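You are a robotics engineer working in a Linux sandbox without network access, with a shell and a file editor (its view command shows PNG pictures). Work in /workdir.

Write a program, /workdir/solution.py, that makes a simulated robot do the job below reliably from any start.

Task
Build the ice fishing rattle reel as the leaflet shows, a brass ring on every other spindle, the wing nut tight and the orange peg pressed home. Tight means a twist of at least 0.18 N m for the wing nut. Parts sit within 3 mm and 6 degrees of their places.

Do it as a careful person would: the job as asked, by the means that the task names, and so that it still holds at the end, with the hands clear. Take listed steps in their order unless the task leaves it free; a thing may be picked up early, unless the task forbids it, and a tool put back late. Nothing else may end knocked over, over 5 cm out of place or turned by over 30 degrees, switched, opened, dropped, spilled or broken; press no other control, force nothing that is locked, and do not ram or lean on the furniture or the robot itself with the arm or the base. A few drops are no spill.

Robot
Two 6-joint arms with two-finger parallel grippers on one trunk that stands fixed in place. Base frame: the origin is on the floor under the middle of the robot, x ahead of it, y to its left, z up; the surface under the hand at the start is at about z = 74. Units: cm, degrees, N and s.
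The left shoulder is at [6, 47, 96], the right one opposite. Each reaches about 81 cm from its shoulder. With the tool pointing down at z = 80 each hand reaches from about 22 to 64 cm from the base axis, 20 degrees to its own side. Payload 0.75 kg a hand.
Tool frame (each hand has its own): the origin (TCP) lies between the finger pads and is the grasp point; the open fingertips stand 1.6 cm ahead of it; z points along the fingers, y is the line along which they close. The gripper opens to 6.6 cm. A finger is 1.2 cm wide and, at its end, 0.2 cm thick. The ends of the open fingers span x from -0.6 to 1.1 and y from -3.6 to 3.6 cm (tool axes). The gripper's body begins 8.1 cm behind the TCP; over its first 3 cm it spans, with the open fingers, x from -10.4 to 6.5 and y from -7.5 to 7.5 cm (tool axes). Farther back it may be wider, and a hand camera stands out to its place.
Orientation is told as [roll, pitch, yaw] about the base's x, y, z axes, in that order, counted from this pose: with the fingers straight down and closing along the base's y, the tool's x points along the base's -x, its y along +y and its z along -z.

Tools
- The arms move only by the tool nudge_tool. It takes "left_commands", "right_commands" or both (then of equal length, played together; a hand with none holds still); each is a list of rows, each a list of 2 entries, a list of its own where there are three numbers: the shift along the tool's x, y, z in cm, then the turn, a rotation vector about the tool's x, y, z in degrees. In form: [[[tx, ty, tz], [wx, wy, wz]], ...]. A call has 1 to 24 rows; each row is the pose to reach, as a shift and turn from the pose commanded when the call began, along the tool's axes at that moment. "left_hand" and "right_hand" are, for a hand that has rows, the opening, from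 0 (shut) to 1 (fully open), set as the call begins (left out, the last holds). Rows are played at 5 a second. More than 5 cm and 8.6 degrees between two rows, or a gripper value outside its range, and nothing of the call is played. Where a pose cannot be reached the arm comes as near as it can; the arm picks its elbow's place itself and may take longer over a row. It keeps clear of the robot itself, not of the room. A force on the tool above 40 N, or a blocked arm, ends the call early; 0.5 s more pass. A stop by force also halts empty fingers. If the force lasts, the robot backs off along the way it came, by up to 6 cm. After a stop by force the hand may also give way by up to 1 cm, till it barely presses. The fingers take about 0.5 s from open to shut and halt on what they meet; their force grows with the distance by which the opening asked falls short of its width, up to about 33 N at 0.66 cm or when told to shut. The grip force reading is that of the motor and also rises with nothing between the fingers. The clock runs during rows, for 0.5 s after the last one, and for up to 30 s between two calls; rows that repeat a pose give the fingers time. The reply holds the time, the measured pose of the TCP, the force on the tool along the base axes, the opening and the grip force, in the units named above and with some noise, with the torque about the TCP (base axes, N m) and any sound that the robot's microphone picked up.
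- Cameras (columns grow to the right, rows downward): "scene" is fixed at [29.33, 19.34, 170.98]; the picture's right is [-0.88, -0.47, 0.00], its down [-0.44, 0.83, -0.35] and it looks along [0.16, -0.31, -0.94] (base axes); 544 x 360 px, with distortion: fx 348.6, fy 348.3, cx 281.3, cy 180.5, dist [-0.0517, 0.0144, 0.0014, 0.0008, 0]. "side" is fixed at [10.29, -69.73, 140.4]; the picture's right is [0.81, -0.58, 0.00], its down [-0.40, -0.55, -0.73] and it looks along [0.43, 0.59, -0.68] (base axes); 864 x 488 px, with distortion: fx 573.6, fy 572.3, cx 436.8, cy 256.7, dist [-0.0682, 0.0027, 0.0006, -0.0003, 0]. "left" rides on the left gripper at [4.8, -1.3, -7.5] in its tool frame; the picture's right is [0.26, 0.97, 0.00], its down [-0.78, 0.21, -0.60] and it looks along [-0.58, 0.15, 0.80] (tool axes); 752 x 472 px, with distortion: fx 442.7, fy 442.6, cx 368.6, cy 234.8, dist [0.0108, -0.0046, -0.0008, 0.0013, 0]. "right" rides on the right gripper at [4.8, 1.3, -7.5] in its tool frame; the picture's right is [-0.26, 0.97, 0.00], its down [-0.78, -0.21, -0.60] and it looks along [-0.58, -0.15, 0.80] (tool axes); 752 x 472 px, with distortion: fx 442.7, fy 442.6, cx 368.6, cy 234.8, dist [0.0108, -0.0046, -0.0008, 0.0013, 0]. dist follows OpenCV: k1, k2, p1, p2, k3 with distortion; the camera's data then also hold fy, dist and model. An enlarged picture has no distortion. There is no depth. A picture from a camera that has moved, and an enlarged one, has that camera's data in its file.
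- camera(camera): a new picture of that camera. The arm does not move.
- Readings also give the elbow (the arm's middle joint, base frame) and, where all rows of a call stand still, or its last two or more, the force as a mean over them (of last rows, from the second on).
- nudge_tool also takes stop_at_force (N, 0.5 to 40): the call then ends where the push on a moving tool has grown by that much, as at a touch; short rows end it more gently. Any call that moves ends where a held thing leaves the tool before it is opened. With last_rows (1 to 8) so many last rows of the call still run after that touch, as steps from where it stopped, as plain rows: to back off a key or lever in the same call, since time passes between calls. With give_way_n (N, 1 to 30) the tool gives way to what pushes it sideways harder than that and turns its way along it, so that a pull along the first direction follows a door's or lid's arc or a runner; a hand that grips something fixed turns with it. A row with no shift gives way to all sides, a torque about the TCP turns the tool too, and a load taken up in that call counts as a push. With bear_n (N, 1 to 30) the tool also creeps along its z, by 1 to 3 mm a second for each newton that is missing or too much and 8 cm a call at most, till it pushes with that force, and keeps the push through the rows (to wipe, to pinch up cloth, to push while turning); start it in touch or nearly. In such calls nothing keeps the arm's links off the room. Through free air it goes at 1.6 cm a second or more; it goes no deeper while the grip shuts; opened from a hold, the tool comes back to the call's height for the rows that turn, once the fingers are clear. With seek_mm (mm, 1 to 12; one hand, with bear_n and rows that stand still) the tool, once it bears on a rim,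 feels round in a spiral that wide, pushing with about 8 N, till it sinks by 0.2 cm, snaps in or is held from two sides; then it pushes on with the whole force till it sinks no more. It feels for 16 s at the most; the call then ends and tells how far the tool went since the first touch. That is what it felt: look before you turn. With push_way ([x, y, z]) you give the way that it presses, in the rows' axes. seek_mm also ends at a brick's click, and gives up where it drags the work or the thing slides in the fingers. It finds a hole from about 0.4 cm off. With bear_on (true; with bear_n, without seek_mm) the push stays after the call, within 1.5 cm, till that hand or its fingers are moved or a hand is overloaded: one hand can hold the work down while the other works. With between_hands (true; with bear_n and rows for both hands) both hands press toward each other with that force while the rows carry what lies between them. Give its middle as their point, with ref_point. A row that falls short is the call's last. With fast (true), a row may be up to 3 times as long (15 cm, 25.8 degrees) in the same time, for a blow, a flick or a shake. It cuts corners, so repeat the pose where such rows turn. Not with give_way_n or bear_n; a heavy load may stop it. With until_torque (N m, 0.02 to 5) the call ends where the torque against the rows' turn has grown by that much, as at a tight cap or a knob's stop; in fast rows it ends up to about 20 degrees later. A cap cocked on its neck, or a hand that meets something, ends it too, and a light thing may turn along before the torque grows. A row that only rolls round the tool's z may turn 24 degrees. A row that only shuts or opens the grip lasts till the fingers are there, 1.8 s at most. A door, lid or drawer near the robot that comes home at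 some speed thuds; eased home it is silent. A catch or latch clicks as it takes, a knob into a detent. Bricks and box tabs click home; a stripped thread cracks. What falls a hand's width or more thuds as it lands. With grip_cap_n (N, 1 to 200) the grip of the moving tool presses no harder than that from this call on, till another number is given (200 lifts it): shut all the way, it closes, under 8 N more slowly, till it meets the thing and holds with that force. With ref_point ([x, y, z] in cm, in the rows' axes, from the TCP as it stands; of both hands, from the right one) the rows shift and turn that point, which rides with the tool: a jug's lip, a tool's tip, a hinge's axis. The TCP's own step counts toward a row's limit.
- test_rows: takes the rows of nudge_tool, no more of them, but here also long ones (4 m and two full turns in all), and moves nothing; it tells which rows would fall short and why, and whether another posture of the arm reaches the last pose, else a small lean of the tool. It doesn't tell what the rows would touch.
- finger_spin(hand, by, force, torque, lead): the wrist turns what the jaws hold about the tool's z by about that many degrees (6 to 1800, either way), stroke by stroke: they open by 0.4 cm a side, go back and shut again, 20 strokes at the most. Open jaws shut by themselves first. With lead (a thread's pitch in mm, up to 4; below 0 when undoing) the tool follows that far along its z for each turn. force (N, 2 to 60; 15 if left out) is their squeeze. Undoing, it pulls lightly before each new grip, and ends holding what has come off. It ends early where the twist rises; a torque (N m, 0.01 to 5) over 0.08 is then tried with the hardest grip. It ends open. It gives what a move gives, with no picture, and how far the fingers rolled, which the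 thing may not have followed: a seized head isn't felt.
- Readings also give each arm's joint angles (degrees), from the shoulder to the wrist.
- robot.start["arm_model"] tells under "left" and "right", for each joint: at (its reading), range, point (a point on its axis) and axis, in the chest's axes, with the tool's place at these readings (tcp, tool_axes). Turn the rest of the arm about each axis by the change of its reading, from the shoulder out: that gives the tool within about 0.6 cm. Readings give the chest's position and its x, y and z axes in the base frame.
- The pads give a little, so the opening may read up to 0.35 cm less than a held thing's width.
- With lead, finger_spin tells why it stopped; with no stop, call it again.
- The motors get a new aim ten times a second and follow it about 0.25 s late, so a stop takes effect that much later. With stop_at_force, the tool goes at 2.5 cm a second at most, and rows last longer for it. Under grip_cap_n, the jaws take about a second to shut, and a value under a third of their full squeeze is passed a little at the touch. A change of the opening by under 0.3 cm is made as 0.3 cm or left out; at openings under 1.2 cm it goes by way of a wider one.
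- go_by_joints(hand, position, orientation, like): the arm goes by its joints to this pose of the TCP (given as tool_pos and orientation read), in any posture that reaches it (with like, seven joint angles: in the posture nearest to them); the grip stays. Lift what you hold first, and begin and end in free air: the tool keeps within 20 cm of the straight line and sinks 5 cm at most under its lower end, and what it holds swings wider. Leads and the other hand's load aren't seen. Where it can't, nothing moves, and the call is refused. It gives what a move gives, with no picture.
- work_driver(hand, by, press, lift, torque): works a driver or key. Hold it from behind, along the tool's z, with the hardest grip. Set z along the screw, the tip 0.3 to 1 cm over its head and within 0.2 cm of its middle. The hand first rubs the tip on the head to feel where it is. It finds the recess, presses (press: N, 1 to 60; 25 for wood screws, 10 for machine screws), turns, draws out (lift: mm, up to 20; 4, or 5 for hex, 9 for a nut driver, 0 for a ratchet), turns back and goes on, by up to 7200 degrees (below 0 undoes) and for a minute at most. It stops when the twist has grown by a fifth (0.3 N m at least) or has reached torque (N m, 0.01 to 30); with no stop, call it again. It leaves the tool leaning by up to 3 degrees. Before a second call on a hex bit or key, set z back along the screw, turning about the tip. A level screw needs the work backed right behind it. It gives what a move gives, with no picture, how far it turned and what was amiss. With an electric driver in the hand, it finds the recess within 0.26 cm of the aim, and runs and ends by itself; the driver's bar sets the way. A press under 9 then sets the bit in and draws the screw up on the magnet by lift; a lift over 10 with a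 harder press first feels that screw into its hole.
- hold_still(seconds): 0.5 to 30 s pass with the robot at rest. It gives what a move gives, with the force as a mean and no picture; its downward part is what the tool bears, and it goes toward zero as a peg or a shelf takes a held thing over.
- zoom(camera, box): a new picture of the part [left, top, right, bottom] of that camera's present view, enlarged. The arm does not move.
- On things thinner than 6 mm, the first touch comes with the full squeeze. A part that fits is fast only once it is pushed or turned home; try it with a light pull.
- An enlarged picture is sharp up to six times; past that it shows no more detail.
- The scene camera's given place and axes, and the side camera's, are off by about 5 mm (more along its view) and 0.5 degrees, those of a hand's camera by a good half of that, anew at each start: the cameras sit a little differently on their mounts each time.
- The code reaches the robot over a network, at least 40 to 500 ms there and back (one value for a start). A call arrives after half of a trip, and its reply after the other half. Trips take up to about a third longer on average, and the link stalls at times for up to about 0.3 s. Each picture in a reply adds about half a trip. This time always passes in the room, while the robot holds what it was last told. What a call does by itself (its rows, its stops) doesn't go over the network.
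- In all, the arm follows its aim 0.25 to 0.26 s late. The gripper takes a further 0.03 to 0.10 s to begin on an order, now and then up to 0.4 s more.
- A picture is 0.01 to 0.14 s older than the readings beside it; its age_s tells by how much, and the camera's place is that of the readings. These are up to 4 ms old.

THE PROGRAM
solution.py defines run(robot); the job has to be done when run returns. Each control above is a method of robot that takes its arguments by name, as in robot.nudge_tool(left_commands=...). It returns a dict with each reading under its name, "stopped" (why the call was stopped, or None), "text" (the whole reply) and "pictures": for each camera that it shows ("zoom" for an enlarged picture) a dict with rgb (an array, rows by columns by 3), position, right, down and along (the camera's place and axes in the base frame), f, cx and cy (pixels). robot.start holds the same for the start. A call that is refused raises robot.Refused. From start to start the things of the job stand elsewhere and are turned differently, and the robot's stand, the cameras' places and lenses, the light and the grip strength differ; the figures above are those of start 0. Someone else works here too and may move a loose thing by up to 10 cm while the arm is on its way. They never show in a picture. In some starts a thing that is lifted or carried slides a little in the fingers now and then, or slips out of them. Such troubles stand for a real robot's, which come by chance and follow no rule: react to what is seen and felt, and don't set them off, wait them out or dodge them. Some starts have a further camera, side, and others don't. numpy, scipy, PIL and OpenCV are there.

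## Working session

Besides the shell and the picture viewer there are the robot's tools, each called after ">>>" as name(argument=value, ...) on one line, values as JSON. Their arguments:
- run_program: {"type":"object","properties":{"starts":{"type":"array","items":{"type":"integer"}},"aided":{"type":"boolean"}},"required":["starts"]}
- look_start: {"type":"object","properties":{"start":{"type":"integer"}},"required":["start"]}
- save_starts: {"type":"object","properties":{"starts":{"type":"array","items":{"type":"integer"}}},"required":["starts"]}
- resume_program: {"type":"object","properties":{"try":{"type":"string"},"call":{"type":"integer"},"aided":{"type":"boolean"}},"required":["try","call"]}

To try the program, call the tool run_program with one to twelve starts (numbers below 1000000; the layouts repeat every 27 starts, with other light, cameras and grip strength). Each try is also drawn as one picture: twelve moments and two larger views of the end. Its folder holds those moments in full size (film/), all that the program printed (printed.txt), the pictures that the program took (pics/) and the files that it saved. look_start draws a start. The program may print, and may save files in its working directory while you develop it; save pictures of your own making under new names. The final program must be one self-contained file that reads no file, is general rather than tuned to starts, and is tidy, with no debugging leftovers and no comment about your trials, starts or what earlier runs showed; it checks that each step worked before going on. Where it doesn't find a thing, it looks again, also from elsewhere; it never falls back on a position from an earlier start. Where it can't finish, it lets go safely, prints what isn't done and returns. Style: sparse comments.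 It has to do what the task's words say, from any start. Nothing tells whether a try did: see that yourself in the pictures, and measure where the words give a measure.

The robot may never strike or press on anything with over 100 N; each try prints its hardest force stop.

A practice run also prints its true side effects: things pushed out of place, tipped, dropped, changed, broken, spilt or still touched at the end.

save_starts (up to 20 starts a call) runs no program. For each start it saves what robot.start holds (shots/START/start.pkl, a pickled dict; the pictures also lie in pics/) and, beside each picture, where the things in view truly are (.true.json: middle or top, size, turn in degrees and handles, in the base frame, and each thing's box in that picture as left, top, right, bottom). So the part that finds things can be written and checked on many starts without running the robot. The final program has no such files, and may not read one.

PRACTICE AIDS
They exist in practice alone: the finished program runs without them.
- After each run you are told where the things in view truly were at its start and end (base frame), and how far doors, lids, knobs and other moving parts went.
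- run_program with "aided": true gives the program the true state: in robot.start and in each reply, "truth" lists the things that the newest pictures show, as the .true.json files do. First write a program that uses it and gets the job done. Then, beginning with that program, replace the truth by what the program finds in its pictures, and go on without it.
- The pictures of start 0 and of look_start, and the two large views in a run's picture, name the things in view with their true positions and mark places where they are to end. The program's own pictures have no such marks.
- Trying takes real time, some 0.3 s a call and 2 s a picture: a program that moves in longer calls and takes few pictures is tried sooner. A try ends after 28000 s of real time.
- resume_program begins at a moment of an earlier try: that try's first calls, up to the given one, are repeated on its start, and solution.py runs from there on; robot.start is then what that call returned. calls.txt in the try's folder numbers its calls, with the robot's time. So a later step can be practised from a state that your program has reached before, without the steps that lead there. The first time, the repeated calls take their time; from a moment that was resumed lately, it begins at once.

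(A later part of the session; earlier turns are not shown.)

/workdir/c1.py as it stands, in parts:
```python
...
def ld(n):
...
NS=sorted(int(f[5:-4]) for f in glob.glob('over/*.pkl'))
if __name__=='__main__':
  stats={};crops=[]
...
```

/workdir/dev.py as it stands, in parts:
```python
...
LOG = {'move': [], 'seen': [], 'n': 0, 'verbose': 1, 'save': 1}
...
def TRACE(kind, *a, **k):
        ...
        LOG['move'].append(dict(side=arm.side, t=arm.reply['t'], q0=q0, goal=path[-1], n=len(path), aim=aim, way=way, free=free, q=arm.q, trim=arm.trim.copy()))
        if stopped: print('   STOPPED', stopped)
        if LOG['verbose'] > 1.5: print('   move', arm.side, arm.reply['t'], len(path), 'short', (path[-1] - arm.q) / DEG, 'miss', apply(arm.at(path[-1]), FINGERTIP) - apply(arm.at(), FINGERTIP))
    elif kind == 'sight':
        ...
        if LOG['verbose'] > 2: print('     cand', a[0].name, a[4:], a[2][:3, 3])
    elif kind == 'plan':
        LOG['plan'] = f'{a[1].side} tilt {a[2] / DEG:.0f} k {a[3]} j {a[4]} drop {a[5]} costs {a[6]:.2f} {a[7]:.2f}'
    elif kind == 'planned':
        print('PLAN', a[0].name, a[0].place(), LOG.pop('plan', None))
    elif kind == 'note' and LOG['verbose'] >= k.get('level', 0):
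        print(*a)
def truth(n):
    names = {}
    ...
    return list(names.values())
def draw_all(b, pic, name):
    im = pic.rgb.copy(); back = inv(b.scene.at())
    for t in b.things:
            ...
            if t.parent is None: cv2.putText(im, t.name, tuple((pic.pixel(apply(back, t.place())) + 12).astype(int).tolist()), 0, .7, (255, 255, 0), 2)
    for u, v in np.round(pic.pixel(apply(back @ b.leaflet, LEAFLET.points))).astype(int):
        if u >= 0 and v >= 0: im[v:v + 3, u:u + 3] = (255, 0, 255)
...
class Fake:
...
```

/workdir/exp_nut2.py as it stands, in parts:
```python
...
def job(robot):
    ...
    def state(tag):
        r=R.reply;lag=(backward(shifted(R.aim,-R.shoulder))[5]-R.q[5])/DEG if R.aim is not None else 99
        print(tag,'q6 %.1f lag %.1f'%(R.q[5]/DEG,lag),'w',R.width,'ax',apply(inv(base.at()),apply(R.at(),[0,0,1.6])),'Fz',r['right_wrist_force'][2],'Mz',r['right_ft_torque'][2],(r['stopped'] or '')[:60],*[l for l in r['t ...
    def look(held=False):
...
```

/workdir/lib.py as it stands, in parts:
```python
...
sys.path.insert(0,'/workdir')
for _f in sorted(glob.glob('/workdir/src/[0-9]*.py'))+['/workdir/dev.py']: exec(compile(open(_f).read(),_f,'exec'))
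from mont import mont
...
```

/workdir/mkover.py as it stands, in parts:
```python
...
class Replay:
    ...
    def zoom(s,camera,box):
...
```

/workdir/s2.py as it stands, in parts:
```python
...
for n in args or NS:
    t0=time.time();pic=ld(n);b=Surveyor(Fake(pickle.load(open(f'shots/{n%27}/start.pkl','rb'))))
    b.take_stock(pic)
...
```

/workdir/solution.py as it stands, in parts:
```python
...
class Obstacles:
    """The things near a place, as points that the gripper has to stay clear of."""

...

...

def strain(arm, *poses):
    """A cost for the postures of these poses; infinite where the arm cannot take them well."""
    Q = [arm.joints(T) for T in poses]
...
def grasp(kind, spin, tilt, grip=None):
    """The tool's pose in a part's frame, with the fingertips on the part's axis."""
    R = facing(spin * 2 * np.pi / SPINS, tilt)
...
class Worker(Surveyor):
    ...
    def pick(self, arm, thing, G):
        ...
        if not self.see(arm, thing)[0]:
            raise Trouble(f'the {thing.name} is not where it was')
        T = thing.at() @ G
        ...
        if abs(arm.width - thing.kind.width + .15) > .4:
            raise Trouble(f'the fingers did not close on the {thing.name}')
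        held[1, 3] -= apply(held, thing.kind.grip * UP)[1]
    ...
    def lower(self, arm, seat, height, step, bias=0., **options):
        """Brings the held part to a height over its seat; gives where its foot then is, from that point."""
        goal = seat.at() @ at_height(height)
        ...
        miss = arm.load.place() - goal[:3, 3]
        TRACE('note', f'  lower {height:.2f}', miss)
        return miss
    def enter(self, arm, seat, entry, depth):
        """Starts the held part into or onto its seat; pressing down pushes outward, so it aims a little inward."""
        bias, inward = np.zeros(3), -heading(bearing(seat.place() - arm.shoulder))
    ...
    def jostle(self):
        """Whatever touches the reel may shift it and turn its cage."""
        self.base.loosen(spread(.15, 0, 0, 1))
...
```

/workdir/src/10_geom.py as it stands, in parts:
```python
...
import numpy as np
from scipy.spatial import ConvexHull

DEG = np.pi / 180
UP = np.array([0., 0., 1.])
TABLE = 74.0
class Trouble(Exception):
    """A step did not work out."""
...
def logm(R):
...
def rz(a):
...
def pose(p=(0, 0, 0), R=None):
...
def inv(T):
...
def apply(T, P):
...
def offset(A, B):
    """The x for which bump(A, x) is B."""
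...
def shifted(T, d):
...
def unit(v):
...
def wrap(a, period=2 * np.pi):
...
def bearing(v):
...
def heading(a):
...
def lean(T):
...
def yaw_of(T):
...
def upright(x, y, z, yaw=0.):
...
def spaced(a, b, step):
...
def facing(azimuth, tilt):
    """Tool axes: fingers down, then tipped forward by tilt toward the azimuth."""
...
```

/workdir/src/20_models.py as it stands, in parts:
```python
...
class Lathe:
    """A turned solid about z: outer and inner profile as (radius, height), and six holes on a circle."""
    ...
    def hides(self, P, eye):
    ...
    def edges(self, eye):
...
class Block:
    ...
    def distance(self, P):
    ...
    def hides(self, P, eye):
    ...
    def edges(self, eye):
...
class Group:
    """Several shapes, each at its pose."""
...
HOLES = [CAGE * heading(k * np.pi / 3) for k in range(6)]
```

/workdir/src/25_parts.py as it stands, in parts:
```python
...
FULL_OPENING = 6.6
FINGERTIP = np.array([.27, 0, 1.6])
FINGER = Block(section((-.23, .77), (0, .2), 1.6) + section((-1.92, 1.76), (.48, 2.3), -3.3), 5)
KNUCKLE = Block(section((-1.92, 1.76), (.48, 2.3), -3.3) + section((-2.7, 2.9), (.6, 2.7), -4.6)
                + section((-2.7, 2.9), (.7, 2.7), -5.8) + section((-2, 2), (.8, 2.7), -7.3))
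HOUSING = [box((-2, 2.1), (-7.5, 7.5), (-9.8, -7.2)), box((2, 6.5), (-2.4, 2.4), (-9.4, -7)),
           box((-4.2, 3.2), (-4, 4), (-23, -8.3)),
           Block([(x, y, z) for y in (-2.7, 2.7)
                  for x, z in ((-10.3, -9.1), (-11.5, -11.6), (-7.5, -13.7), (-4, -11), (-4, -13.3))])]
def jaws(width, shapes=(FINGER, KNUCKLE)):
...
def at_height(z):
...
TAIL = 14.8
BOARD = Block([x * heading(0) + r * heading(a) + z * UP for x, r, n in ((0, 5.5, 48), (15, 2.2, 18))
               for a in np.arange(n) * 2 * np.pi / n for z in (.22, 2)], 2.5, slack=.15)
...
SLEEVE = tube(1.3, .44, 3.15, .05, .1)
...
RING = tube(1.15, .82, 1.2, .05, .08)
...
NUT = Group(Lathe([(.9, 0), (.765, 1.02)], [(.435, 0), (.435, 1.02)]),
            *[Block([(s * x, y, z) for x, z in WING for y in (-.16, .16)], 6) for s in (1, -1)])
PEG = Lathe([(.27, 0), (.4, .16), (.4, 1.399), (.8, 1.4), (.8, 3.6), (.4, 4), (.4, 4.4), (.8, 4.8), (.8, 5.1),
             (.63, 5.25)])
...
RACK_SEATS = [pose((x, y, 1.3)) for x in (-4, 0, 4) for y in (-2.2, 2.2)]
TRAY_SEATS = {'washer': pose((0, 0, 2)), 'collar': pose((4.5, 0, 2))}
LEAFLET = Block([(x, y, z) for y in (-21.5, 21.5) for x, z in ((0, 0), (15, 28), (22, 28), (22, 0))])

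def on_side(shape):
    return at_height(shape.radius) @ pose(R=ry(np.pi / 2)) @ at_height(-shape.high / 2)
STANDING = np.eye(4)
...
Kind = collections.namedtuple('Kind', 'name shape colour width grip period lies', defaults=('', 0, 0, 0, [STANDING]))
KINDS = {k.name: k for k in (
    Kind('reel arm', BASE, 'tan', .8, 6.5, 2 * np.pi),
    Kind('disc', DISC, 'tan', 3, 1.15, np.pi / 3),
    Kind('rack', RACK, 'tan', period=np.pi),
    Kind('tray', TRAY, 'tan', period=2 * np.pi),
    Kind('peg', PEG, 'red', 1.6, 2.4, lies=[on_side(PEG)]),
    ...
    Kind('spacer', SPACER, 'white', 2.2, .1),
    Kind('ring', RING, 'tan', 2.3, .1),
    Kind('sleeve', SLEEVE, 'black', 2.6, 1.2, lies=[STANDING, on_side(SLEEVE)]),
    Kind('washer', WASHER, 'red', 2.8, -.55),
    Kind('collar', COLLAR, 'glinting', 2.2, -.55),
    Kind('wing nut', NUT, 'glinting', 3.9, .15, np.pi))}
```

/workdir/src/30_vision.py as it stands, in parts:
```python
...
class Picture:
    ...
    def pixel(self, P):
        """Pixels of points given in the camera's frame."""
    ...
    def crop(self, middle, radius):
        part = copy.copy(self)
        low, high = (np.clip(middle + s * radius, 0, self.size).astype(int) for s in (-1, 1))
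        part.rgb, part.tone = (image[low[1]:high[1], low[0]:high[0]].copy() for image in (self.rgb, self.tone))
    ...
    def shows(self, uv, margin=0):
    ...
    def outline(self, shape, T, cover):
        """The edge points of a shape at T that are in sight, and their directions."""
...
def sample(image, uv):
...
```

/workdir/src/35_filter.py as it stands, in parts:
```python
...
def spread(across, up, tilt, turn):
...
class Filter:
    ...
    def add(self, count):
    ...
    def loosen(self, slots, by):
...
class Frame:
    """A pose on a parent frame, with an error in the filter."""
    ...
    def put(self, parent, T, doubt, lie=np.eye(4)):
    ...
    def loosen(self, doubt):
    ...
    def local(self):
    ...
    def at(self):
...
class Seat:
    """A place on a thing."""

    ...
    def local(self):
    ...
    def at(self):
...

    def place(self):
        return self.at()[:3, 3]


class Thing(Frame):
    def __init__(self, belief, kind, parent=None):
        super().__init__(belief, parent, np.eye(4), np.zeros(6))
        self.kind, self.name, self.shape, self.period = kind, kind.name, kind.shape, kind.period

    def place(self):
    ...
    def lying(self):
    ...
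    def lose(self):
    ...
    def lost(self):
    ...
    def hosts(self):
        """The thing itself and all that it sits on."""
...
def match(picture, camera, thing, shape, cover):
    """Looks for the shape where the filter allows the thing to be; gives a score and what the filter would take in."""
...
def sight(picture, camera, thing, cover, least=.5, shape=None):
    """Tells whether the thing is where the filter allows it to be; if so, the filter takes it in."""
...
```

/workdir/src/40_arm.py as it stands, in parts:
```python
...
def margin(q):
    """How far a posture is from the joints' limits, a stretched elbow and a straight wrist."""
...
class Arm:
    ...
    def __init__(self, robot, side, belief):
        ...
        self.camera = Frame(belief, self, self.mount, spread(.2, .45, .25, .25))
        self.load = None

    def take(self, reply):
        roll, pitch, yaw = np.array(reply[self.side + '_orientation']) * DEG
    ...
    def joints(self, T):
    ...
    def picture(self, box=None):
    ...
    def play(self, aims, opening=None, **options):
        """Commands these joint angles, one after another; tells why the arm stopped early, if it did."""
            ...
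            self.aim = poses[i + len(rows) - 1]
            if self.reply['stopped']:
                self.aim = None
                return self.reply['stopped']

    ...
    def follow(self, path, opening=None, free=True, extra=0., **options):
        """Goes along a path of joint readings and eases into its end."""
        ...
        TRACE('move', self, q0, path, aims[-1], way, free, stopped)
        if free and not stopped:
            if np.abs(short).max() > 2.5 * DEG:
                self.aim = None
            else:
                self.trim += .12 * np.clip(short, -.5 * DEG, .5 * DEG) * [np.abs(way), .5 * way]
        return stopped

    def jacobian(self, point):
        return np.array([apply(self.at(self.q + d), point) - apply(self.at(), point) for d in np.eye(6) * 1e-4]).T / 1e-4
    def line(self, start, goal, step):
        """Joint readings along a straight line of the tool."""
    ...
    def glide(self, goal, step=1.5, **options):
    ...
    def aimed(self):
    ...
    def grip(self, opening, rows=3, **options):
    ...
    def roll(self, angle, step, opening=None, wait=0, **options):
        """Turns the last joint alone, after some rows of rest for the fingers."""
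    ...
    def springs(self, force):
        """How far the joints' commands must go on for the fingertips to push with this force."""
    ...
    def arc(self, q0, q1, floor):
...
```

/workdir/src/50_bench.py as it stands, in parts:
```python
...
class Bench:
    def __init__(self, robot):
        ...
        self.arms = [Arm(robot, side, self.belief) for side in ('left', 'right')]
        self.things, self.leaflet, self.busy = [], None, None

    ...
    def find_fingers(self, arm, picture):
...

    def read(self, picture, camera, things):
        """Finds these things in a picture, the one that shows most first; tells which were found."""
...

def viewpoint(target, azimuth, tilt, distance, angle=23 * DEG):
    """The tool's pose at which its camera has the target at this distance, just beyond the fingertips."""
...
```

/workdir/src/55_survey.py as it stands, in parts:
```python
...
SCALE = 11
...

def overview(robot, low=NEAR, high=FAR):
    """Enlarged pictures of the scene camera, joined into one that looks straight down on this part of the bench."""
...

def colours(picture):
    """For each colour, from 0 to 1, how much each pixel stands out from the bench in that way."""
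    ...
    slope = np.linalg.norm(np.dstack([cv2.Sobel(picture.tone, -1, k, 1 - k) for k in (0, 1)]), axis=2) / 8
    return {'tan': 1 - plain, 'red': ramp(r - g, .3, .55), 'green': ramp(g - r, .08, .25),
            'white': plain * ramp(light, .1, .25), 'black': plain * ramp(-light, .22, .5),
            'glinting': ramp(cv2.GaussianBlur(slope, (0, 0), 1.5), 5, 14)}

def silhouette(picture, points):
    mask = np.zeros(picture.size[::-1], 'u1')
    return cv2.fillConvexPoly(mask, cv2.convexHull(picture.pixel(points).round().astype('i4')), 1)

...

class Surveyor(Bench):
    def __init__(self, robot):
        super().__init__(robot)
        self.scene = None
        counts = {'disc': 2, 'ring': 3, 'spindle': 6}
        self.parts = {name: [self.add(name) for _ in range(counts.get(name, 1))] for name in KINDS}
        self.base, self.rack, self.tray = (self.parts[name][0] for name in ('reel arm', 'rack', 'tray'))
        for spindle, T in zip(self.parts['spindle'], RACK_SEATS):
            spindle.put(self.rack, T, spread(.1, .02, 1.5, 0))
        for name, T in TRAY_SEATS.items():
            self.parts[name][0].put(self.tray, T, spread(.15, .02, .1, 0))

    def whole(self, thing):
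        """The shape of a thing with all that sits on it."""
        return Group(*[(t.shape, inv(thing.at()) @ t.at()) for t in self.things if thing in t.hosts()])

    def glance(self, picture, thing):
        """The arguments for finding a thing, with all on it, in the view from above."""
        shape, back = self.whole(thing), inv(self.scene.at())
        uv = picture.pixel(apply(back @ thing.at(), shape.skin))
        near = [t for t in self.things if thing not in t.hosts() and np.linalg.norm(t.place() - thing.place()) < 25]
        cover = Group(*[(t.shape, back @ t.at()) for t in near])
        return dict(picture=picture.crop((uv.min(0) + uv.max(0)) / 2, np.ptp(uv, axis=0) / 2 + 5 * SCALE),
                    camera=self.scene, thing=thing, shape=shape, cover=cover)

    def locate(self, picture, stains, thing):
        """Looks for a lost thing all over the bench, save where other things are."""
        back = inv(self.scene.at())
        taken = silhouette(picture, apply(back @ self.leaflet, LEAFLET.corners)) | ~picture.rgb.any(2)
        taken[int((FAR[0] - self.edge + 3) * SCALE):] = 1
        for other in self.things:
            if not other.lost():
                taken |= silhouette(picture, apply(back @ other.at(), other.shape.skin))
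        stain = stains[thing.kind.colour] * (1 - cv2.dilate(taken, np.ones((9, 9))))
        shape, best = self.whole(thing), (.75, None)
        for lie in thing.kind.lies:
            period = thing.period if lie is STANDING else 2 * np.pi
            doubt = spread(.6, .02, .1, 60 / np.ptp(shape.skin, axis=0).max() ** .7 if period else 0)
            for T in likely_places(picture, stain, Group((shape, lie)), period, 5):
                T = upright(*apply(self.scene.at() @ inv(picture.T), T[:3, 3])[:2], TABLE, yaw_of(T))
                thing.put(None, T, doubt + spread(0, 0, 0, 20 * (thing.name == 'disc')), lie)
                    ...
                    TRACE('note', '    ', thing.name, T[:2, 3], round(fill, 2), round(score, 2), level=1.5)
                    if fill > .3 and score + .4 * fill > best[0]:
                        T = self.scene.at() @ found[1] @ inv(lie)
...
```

View /workdir/v/a.jpg

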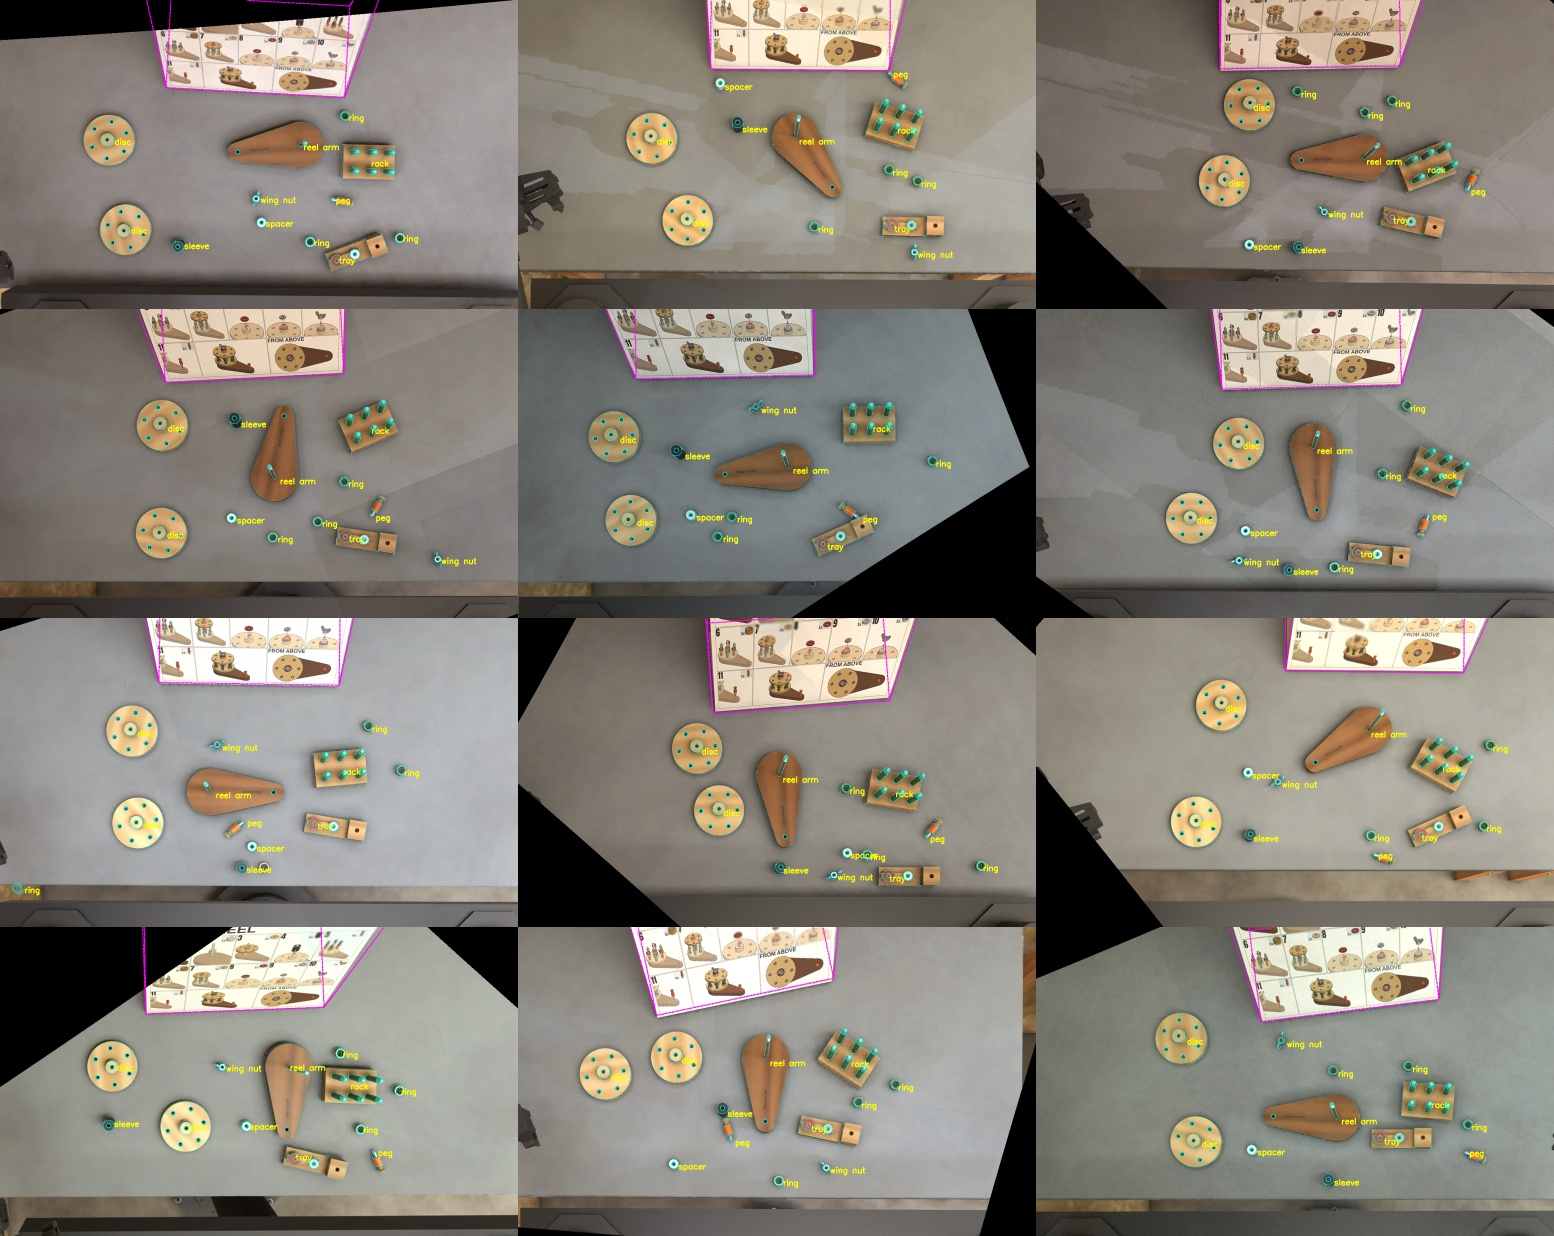

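```bash
cd /workdir && cp -r src src_ctx4 && python - <<'E'
s=open('src/55_survey.py').read()
s=s.replace("""    return {'tan': 1 - plain, 'red'""","""    glints = ramp(cv2.GaussianBlur(slope, (0, 0), 1.5), 5, 14)
    return {'tan': 1 - plain, 'red'""").replace("""            'glinting': ramp(cv2.GaussianBlur(slope, (0, 0), 1.5), 5, 14)}""","""            'steel': glints, 'brass': glints * (1 - .35 * plain)}""")
s=s.replace("if fill > .3 and score + .4 * fill > best[0]:","if fill > .3 and score > .5 and score + .4 * fill > best[0]:")
open('src/55_survey.py','w').write(s)
s=open('src/25_parts.py').read()
s=s.replace("'glinting'","'steel'").replace("Kind('ring', RING, 'tan'","Kind('ring', RING, 'brass'")
sl="    Kind('sleeve', SLEEVE, 'black', 2.6, 1.2, lies=[STANDING, on_side(SLEEVE)]),\n"
s=s.replace(sl,'').replace("    Kind('ring'",sl+"    Kind('ring'")
s=s.replace("""def on_side(""","""FINISHED = Group(BOARD, Lathe([(6, 3.2), (6, 9.8), (1.5, 9.81), (1.5, 12), (2, 14.2), (.3, 14.21)]))


def on_side(""")
open('src/25_parts.py','w').write(s)
E
cat > src/60_plan.py <<'E'
# ---------------------------------------------------------------- choosing grasps and places

FLOOR = TABLE + 14.5
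SPIN = 15 * DEG
TILTS = np.array([0, 10, 20, 28, 35, 41, 46, -10, -20]) * DEG
SLANTS = np.array([30, 38, 46, 54, 62, 70, 90]) * DEG
HOUSING_CORNERS = np.vstack([block.corners for block in HOUSING])
HOUSING_EDGES = np.vstack([block.points[::6] for block in HOUSING])

# Hold: the tool's pose in a part's frame. Target: the goal's frame, how the part lies in it, the turn after which the
# goal is the same, the height at which the part meets its seat, and the heights from which it may be let go.
Hold = collections.namedtuple('Hold', 'T width cost')
Target = collections.namedtuple('Target', 'T lie period entry drops', defaults=(STANDING, 0, 0, [0]))
Plan = collections.namedtuple('Plan', 'cost arm hold turn drop')


class Obstacles:
    """The things near a place, as points that the gripper has to stay clear of."""

    def __init__(self, bench, place, but=(), more=()):
        skins = [apply(T, shape.skin) for shape, T in [(t.shape, t.at()) for t in bench.things if t not in but] + list(more)]
        skins = [P[np.linalg.norm((P - place)[:, :2], axis=1) < 24] for P in skins]
        skins = [P for P in skins if len(P)] + [np.zeros((1, 3))]
        self.points, self.starts = np.vstack(skins), np.cumsum([0] + [len(P) for P in skins[:-1]])
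        self.leaflet = bench.leaflet

    def cost(self, T, width):
        P = apply(inv(T), self.points)
        P[:, 1] = np.abs(P[:, 1])
        body = np.min([block.distance(P) for block in HOUSING], axis=0)
        P[:, 1] -= width / 2
        fingers = np.minimum(FINGER.distance(P), KNUCKLE.distance(P))
        body = np.r_[np.minimum.reduceat(body, self.starts), apply(T, HOUSING_CORNERS)[:, 2].min() - TABLE,
                     leaflet_gap(self.leaflet, T, width) - .5]
        fingers = np.minimum.reduceat(fingers, self.starts)
        if body.min() < .5 or fingers.min() < .08:
            return np.inf
        return (np.maximum(2 - body, 0) ** 2).sum() + 6 * (np.maximum(.7 - fingers, 0) ** 2).sum()


def leaflet_gap(leaflet, T, width):
    tips = [(x, y, 1.6) for x in (-.3, .8) for y in (-width / 2, width / 2)]
    return LEAFLET.distance(apply(inv(leaflet) @ T, np.vstack([HOUSING_EDGES, tips]))).min()


def strain(arm, *poses):
    """A cost for the postures of these poses; infinite where the arm cannot take them well."""
    Q = [arm.joints(T) for T in poses]
    least = min(margin(q) for q in Q)
    if least < 0:
        return np.inf
    return 3 * max(1 - least / (14 * DEG), 0) ** 2 + .25 * Q[0][3] ** 2 + .1 * Q[0][5] ** 2


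def holds(thing):
    """The ways to take a thing as it rests now."""
    def hold(spin, tilt, tip, width, cost):
        R = facing(spin * SPIN, tilt)
        return Hold(pose(tip - R @ FINGERTIP, R), width, cost)
    kind = thing.kind
    if thing.lying():
        return [hold(spin, way * a, [thing.shape.radius - .15 - .5 * np.cos(a), 0, max(kind.grip, thing.shape.high * .45)],
                     kind.width, (a - 50 * DEG) ** 2) for spin, way in ((0, 1), (12, -1)) for a in SLANTS]
    grips = [(spin, kind.width, 0) for spin in range(24)]
    if kind.shape is NUT:
        grips = [(spin, kind.width, 0) for spin in (6, 18)] + [(spin, BOSS, 1.5) for spin in (23, 0, 1, 11, 12, 13)]
    height = max(kind.grip, TABLE + .1 - thing.place()[2])
    return [hold(spin, tilt, (height + .5 * abs(np.sin(tilt))) * UP, width, cost + 2 * (tilt - 15 * DEG) ** 2)
            for spin, width, cost in grips for tilt in TILTS]


def backed(T, distance):
    return T @ pose((0, 0, -distance))


def aloft(T, hang=0.):
    return shifted(T, max(FLOOR + hang - apply(T, FINGERTIP)[2], 0) * UP)


def stand_off(thing):
    return 9. if thing.name in ('disc', 'reel arm') else 5.


def pick_cost(arm, thing, hold, around):
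    T = thing.at() @ hold.T
    view = backed(T, stand_off(thing))
    cost = hold.cost + strain(arm, T, view, aloft(view), aloft(T, thing.kind.grip))
    for step in (T, backed(T, 2.5), view, shifted(T, 2.5 * UP), shifted(T, 6 * UP)):
        cost += around.cost(step, hold.width + 1.4) * (1 if step is T else .2) if cost < np.inf else 0
    return cost


def put_cost(arm, T, width, hang, target, around):
    """Gives the cost of letting a thing go from the tool's pose T, and from how high that is best done."""
    cost, drops = strain(arm, T, aloft(shifted(T, (target.entry + 3) * UP), hang)), target.drops
    if cost == np.inf:
        return cost, 0
    heights = np.r_[drops, spaced(drops[-1], max(target.entry, drops[-1]) + 2, 2)[1:]]
    costs = np.array([around.cost(shifted(T, h * UP), width + .9) for h in heights])
    return min((cost + costs[k:].max() + .35 * h, h) for k, h in enumerate(drops))


def plan(bench, thing, target, more=()):
    """The best arm, hold, turn about the goal's axis and height of release; None if there is no way."""
    here, there = (Obstacles(bench, T[:3, 3], [thing], more) for T in (thing.at(), target.T))
    picks = [(pick_cost(arm, thing, hold, here) + .3 * (arm is not bench.busy) + bench.dislike(thing, arm, hold), arm, hold)
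             for arm in bench.arms for hold in holds(thing)]
    best, known = Plan(np.inf, None, None, 0, 0), {}
    for first, arm, hold in sorted(picks, key=lambda pick: pick[0]):
        if first >= best.cost:
            break
        for turn in np.arange(0, 2 * np.pi - .01, target.period or SPIN):
            T = target.T @ pose(R=rz(turn)) @ target.lie @ hold.T
            key = arm.side, hold.width, tuple(T.round(3).ravel())
            if key not in known:
                known[key] = put_cost(arm, T, hold.width, thing.kind.grip, target, there)
            if first + known[key][0] < best.cost:
                best = Plan(first + known[key][0], arm, hold, turn, known[key][1])
    TRACE('planned', thing, best)
    return best if best.arm else None


def grid(bench, step):
    x, y = np.meshgrid(np.arange(bench.edge + 3, 58, step), np.arange(-50, 50, step))
    return np.c_[x.ravel(), y.ravel(), 0 * x.ravel() + TABLE]


def gaps(points, shape, T):
    """How far each point is from the shape, seen from above."""
    return cKDTree(apply(T, shape.skin)[:, :2]).query(points[..., :2])[0]


def reaches(bench, points):
    return [np.linalg.norm((points - arm.shoulder)[..., :2], axis=-1) for arm in bench.arms]


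def over(value, limit):
    return np.maximum(value - limit, 0)


def sites(bench):
    """Poses for the reel arm, the best first: both arms reach it, one of them upright, and there is room around it."""
    base = bench.base
    axles = np.vstack([base.place(), grid(bench, 1.)])
    left, right = reaches(bench, axles)
    near = np.minimum(left, right)
    cost = .12 * over(near, 52) ** 2 + .04 * over(left, 62) ** 2 + .05 * over(right, 59) ** 2
    cost += 1.5 * (np.arange(len(axles)) > 0) + .02 * np.linalg.norm(axles - base.place(), axis=1)
    usable = (near < 56.5) & (left < 69) & (right < 66.5) & (axles[:, 0] > bench.edge + 4.5)
    axles, turns = axles[usable], np.arange(-8, 9) * SPIN
    along = np.array([heading(yaw_of(base.at()) + a) for a in turns])
    spine = axles[:, None, None] + np.linspace(0, 15, 6)[:, None] * along[:, None]
    half_width = np.linspace(6, 2.2, 6)
    cost = cost[usable, None] + .5 * turns ** 2 + 1.5 * ((turns != 0) & (np.flatnonzero(usable) == 0)[:, None])
    cost += 9 * over(bench.edge + 3, spine[:, :, -1, 0]) + .03 * over(np.minimum(*reaches(bench, spine[:, :, -1])), 60) ** 2
    cost += 9 * over(5, LEAFLET.distance(apply(inv(bench.leaflet), spine[:, :, -1])))
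    for thing in bench.things:
        if base in thing.hosts() or thing.lost():
            continue
        gap = gaps(spine, thing.shape, thing.at())
        room, to_axle = (gap - half_width).min(-1), gap[..., 0]
        if thing in (bench.rack, bench.tray):
            cost += 40 * over(1.2, room) + .3 * over(2.5, room)
        elif thing.parent is not None:
            cost += .06 * over(12, to_axle) ** 2
        else:
            crowding = .25 * over(3, room) ** 2 + .05 * over(11, to_axle) ** 2
            cost += np.where(room < 1.3, 4 if thing.name == 'disc' else 1.6, np.minimum(crowding, 1.6))
    for k in np.argsort(cost, axis=None)[:400]:
        i, j = np.unravel_index(k, cost.shape)
        if cost[i, j] < 25:
            yield cost[i, j], pose(axles[i], rz(bearing(along[j])))


def spots(bench, thing, site):
    """Free places on the bench, well within one arm's reach and away from the reel's site; the best first."""
    points = grid(bench, 2.)
    size = thing.shape.radius if thing.name == 'disc' else 2.5
    others = [(t.shape, t.at()) for t in bench.things if t is not thing] + [(FINISHED, site)]
    room = np.min([gaps(points, shape, T) for shape, T in others], axis=0) - size
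    room = np.minimum(room, np.minimum(LEAFLET.distance(apply(inv(bench.leaflet), points)) - size - 3,
                                       2 * (points[:, 0] - bench.edge - size)))
    for arm, reach in zip(bench.arms, reaches(bench, points)):
        cost = .15 * over(7, room) ** 2 + 99 * (room < 1.5) + .02 * (reach - 42) ** 2 + over(np.abs(points[:, 1]), 42)
        cost += .05 * over(18 + size, np.linalg.norm(points - site[:3, 3], axis=1)) ** 2
        cost += .03 * np.linalg.norm(points - thing.place(), axis=1)
        k = cost.argmin()
        yield cost[k] + np.linalg.norm(thing.place() - arm.shoulder) / 9, pose(points[k], rz(bearing(arm.shoulder - points[k])))


E
sed -i 's/from scipy.spatial import ConvexHull/from scipy.spatial import ConvexHull, cKDTree/' src/10_geom.py
sed -i 's/^WING = /BOSS = 1.7\nWING = /' src/25_parts.py
python - <<'E'
s=open('/workdir/dev.py').read()
i=s.index("    elif kind == 'plan':");j=s.index("    elif kind == 'note'")
s=s[:i]+'''    elif kind == 'planned':
        t, p = a
        LOG['plan'] = f'{t.name} ({t.place()[0]:.0f},{t.place()[1]:.0f}) ' + (f'{p.arm.side[0]} tilt {np.arccos(-p.hold.T[2, 2]) / DEG * np.sign(-p.hold.T[2, 0] or 1):.0f} w {p.hold.width} drop {p.drop} cost {p.cost:.1f}' if p.arm else 'NONE')
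        if LOG['verbose'] > 1.1: print('PLAN', LOG['plan'])
'''+s[j:]
open('/workdir/dev.py','w').write(s)
E
python s2.py 27 28 29 30 31 32 33 34 35 36 37 38 282 283 > v/s2a.txt & python s2.py $(seq 284 295) > v/s2b.txt; wait; cat v/s2a.txt v/s2b.txt | cut -c1-60 | awk '{printf "%s | ", $0} NR%3==0{print ""}'
```

```text
27 lost [] err 0.8 leaflet [ 71.77 -12.68] -2 edge 27.0 t 11 | 28 lost [] err 0.5 leaflet [63.41 -0.41] 6 edge 19.6 t 11 | 29 lost [] err 1.1 leaflet [70.82  3.41] 2 edge 20.8 t 11 | 
30 lost [] err 1.5 leaflet [65.    0.68] 0 edge 21.8 t 11 | 31 lost [] err 1.3 leaflet [69.5  10.14] 6 edge 21.0 t 11 | 32 lost [] err 0.5 leaflet [74.   13.59] -7 edge 26.5 t 12 | 
33 lost [] err 1.6 leaflet [63.   -3.59] -5 edge 21.5 t 12 | 34 lost [] err 2.0 leaflet [63.09 -3.05] -2 edge 20.0 t 12 | 35 lost [] err 0.9 leaflet [64.09 12.86] 1 edge 21.0 t 11 | 
36 lost [] err 1.1 leaflet [64.41  2.36] 6 edge 21.2 t 12 | 37 lost [] err 1.4 leaflet [67.36 18.82] -8 edge 20.1 t 11 |   [-] seen disc share 0.53 odd 0.0 [ 0.02 -0.01 -0.02] [-0.0 | 
38 lost [] err 0.5 leaflet [69.   31.05] 6 edge 21.1 t 11 | 282 lost [] err 1.0 leaflet [ 60.64 -12.36] -7 edge 19.0 t 1 | 283 lost [] err 0.6 leaflet [68.82 -4.64] 1 edge 21.5 t 12 | 
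284 lost [] err 0.6 leaflet [64.05  5.  ] -3 edge 20.4 t 11 | 285 lost [] err 1.0 leaflet [69.59 -1.32] -1 edge 21.5 t 11 | 286 lost [] err 0.7 leaflet [69.64  0.64] 1 edge 21.8 t 11 | 
287 lost [] err 0.3 leaflet [69.77  5.18] 3 edge 21.2 t 12 | 288 lost [] err 0.9 leaflet [69.82 16.59] 1 edge 21.1 t 12 | 289 lost [] err 1.4 leaflet [67.36  0.14] 1 edge 20.6 t 11 | 
290 lost [] err 1.3 leaflet [70.23  6.45] -1 edge 22.3 t 11 | 291 lost [] err 1.2 leaflet [65.41 -1.95] 4 edge 21.7 t 11 | 292 lost [] err 0.9 leaflet [ 73.59 -15.  ] -1 edge 26.2 t 1 | 
293 lost [] err 1.2 leaflet [66.23  9.91] 2 edge 21.9 t 11 | 294 lost [] err 0.5 leaflet [68.91 11.82] 12 edge 21.6 t 11 | 295 lost [] err 1.1 leaflet [66.23 -9.18] 7 edge 21.2 t 12 | 
```

```bash
cd /workdir && grep -h "left the tool" runs/*/printed.txt | sort | uniq -c | head -3; python - <<'E'
s=open('src/55_survey.py').read()
i=s.index("def overview(");j=s.index("def colours(")
s=s[:i]+'''def from_above(picture, camera, zoom=None):
    """Redraws a picture as if its camera looked straight down, sharpened by enlargements; gives it and its camera."""
    eye = camera.at()[:3, 3]
    y, x = np.meshgrid(np.arange(FAR[1], NEAR[1], -1 / SCALE), np.arange(FAR[0], NEAR[0], -1 / SCALE))
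    points = apply(inv(camera.at()), np.stack([x, y, 0 * x + TABLE], -1))
    spots = picture.pixel(points)
    shown = picture.shows(spots) & (np.hypot(x - eye[0], y - eye[1]) < 1.3 * (eye[2] - TABLE))
    plain = sample(picture.rgb, spots) * shown[..., None].astype('u1')
    rgb = plain.copy()
    if zoom:
        size = picture.size / min(6, SCALE * np.median(points[..., 2]) / picture.f[0])
        for box in tiles(spots[shown & (x > 17) & (x < 75)][::37], size, picture.size):
            tile = zoom(box)
            uv = tile.pixel(points)
            inside = tile.shows(uv, 1) & shown
            fine = sample(tile.rgb, uv)[inside]
            if len(fine):
                rgb[inside] = (fine * np.median((plain[inside] + 1.) / (fine + 1.), axis=0)).clip(0, 255)
    view = Picture(dict(rgb=rgb, position=eye, right=[0, -1, 0], down=[-1, 0, 0], along=[0, 0, -1],
                        f=SCALE * (eye[2] - TABLE), cx=SCALE * (FAR[1] - eye[1]), cy=SCALE * (FAR[0] - eye[0])))
    return view, Seat(camera, inv(camera.at()) @ view.T)


def tiles(spots, size, limit):
    """Overlapping boxes of one size that cover these pixels."""
    step = size - 10
    for v in np.arange(spots[:, 1].min(), spots[:, 1].max(), step[1]):
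        row = spots[(spots[:, 1] >= v) & (spots[:, 1] <= v + step[1]), 0]
        for u in np.arange(row.min(), row.max(), step[0]):
            corner = np.clip([u - 5, v - 5], 0, limit - size)
            yield [int(c) for c in np.r_[corner, corner + size]]


'''+s[j:]
i=s.index("class Surveyor")
s=s[:i]+'''class Surveyor(Bench):
    def __init__(self, robot):
        super().__init__(robot)
        self.scene = Frame(self.belief, None, Picture(robot.start['pictures']['scene']).T, spread(.5, 1, .5, .5))
        self.leaflet = self.edge = None
        counts = {'disc': 2, 'ring': 3, 'spindle': 6}
        self.parts = {name: [self.add(name) for _ in range(counts.get(name, 1))] for name in KINDS}
        self.base, self.rack, self.tray = (self.parts[name][0] for name in ('reel arm', 'rack', 'tray'))
        for spindle, T in zip(self.parts['spindle'], RACK_SEATS):
            spindle.put(self.rack, T, spread(.1, .02, 1.5, 0))
        for name, T in TRAY_SEATS.items():
            self.parts[name][0].put(self.tray, T, spread(.15, .02, .1, 0))

    def loose(self):
        return [t for t in self.things if t.parent is None]

    def whole(self, thing):
        """The shape of a thing with all that sits on it."""
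        return Group(*[(t.shape, inv(thing.at()) @ t.at()) for t in self.things if thing in t.hosts()])

    def glance(self, view, camera, thing):
        """The arguments for finding a thing, with all on it, in a view from above."""
        shape, back = self.whole(thing), inv(camera.at())
        uv = view.pixel(apply(back @ thing.at(), shape.skin))
        near = [t for t in self.things if thing not in t.hosts() and np.linalg.norm(t.place() - thing.place()) < 25]
        return dict(picture=view.crop((uv.min(0) + uv.max(0)) / 2, np.ptp(uv, axis=0) / 2 + 5 * SCALE), camera=camera,
                    thing=thing, shape=shape, cover=Group(*[(t.shape, back @ t.at()) for t in near]))

    def locate(self, view, camera, stains, thing):
        """Looks for a lost thing all over the bench, save where other things are."""
        back = inv(camera.at())
        taken = (~view.rgb.any(2)).astype('u1')
        taken[int((FAR[0] - self.edge + 3) * SCALE):] = 1
        solids = [(t.shape.skin, t.at()) for t in self.things if not t.lost()] + [(LEAFLET.points, self.leaflet.at())]
        solids += [(shape.points, arm.at() @ T) for arm in self.arms for shape, T in jaws(arm.width)]
        for points, T in solids:
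            taken |= silhouette(view, apply(back @ T, points))
        stain = stains[thing.kind.colour] * (1 - cv2.dilate(taken, np.ones((9, 9))))
        shape, best = self.whole(thing), (.75, None)
        for lie in thing.kind.lies:
            period = thing.period if lie is STANDING else 2 * np.pi
            turn = 0 if not period else 30 if period < 2 else 60 / np.ptp(shape.skin, axis=0).max() ** .7
            for T in likely_places(view, stain, Group((shape, lie)), period, 5):
                thing.put(None, T, spread(.6, .02, .1, turn), lie)
                score, found = match(**self.glance(view, camera, thing))
                if score > .5:
                    fill = cv2.mean(stain, silhouette(view, apply(found[1], shape.skin)))[0]
                    TRACE('note', '    ', thing.name, T[:2, 3], round(fill, 2), round(score, 2), level=1.5)
                    if fill > .3 and score + .4 * fill > best[0]:
                        T = camera.at() @ found[1] @ inv(lie)
                        best = score + .4 * fill, (upright(*T[:2, 3], TABLE, yaw_of(T)), spread(1, .02, .1, min(turn, 9)), lie)
        if best[1]:
            thing.put(None, *best[1])
        if not (best[1] and sight(**self.glance(view, camera, thing), least=.4)):
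            thing.lose()

    def locate_lost(self, view, camera):
        stains = colours(view)
        for thing in self.loose():
            if thing.lost():
                self.locate(view, camera, stains, thing)

    def take_stock(self):
        """Finds all loose things with the scene camera: first where they were, else anywhere."""
        view, camera = from_above(Picture(self.robot.camera(camera='scene')['pictures']['scene']), self.scene,
                                  lambda box: Picture(self.robot.zoom(camera='scene', box=box)['pictures']['zoom']))
        if self.leaflet is None:
            self.leaflet, self.edge = Seat(self.scene, inv(self.scene.at()) @ find_leaflet(view)), find_edge(view)
        for thing in self.loose():
            if not thing.lost():
                thing.loosen(spread(.3, 0, 0, 2 if thing.period or thing.lying() else 0))
                if not sight(**self.glance(view, camera, thing), least=.58):
                    thing.lose()
        self.locate_lost(view, camera)
        TRACE('stock', self, view, camera)


'''
s=s.replace("""    mask = np.zeros(picture.size[::-1], 'u1')
    return cv2.fillConvexPoly(mask, cv2.convexHull(picture.pixel(points).round().astype('i4')), 1)""","""    mask, uv = np.zeros(picture.size[::-1], 'u1'), picture.pixel(points[points[:, 2] > 2])
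    return cv2.fillConvexPoly(mask, cv2.convexHull(uv.round().astype('i4')), 1) if len(uv) else mask""")
open('src/55_survey.py','w').write(s)

s=open('src/35_filter.py').read()
s=s.replace("""    def place(self):
        return self.at()[:3, 3]


class Thing""","""    def place(self):
        return self.at()[:3, 3]

    def chain(self):
        return self.parent.chain()


class Thing""").replace('"""A place on a thing."""','"""A fixed pose on a frame."""')
open('src/35_filter.py','w').write(s)

s=open('src/30_vision.py').read()
s=s.replace("low, high = (np.clip(middle + s * radius, 0, self.size).astype(int) for s in (-1, 1))","low = np.clip(middle - radius, 0, self.size - 20).astype(int)\n        high = np.clip(middle + radius, low + 20, self.size).astype(int)")
open('src/30_vision.py','w').write(s)

s=open('src/60_plan.py').read()
s=s.replace("self.leaflet = bench.leaflet\n","self.leaflet = bench.leaflet.at()\n").replace("inv(bench.leaflet)","inv(bench.leaflet.at())")
s=s.replace('''def put_cost(''','''def easiest_pick(bench, thing, more=()):
    around = Obstacles(bench, thing.place(), [thing], more)
    return min(pick_cost(arm, thing, hold, around) for arm in bench.arms for hold in holds(thing))


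def put_cost(''')
open('src/60_plan.py','w').write(s)

s=open('src/50_bench.py').read()
s=s.replace("self.things, self.leaflet, self.busy = [], None, None","self.things = []")
i=s.index("    def read(self");j=s.index("def viewpoint")
s=s[:i]+'''    def shown(self, picture, camera, thing):
        """How much of a thing's outline is in sight; from 1 on it is enough to go by."""
        T = inv(camera.at()) @ thing.at()
        eye = inv(T)[:3, 3]
        full = (~thing.shape.hides(thing.shape.edges(eye)[0], eye)).sum()
        return len(picture.outline(thing.shape, T, self.cover(camera, thing))[0]) / np.clip(.2 * full, 20, 90)

    def read(self, picture, camera, things):
        """Finds these things in a picture, the one that shows most first; tells which were found."""
        found, shown = {}, {t: self.shown(picture, camera, t) for t in things}
        for thing in sorted(things, key=lambda t: shown[t] * len(t.shape.skin) ** .5, reverse=True):
            cover = self.cover(camera, thing)
            found[thing] = shown[thing] > 1 and sight(picture, camera, thing, cover)
            if shown[thing] > 1.5 and not found[thing]:
                before, root = self.belief.P.copy(), thing.hosts()[-1]
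                root.loosen(spread(.6, 0, 0, 0) if root.parent is None else spread(.4, .4, 8, 0))
                for host in thing.hosts():
                    host.loosen(spread(0, 0, 0, 10 if host.period or host.lying() else 0))
                found[thing] = sight(picture, camera, thing, cover, .55)
                if not found[thing]:
                    self.belief.P = before
        return [found[t] for t in things]


'''+s[j:]
open('src/50_bench.py','w').write(s)

s=open('src/40_arm.py').read()
s=s.replace("""        self.load = None

    def take""","""        self.load, self.snapped = None, False

    def take""")
s=s.replace("""            if self.reply['stopped']:
                self.aim = None
                return self.reply['stopped']""","""            self.snapped |= 'snap' in self.reply['text']
            TRACE('reply', self)
            if self.reply['stopped']:
                self.aim = None
                if self.load and 'left the tool' in self.reply['stopped']:
                    raise Trouble(f'the {self.load.name} slipped out of the fingers')
                return self.reply['stopped']""")
s=s.replace("""        if free and not stopped:
            if np.abs(short).max() > 2.5 * DEG:
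                self.aim = None
            else:
                self.trim += .12 * np.clip(short, -.5 * DEG, .5 * DEG) * [np.abs(way), .5 * way]
        return stopped""","""        if free and stopped:
            raise Trouble(f'the {self.side} arm was stopped on its way')
        if free and np.abs(short).max() > 2.5 * DEG:
            self.aim = None
        elif free:
            self.trim += .12 * np.clip(short, -.5 * DEG, .5 * DEG) * [np.abs(way), .5 * way]
        return stopped""")
s=s.replace("""    def jacobian(self, point):""","""    def tip(self):
        return apply(self.at(), FINGERTIP)

    def jacobian(self, point):""")
open('src/40_arm.py','w').write(s)
E
cat > src/70_moves.py <<'E'
# ---------------------------------------------------------------- picking and placing

class Worker(Surveyor):
    def __init__(self, robot):
        super().__init__(robot)
        self.busy = self.cage = None
        self.tried = []

    def dislike(self, thing, arm, hold):
        """A cost for taking a thing much as it was taken before."""
        R = (thing.at() @ hold.T)[:3, :3]
        return sum(1.2 for t, a, old in self.tried if t is thing and a is arm and np.linalg.norm(logm(old.T @ R)) < .3)

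    def travel(self, arm, goal, **options):
        here, hang = arm.at(), arm.load.kind.grip + .5 if arm.load else 0
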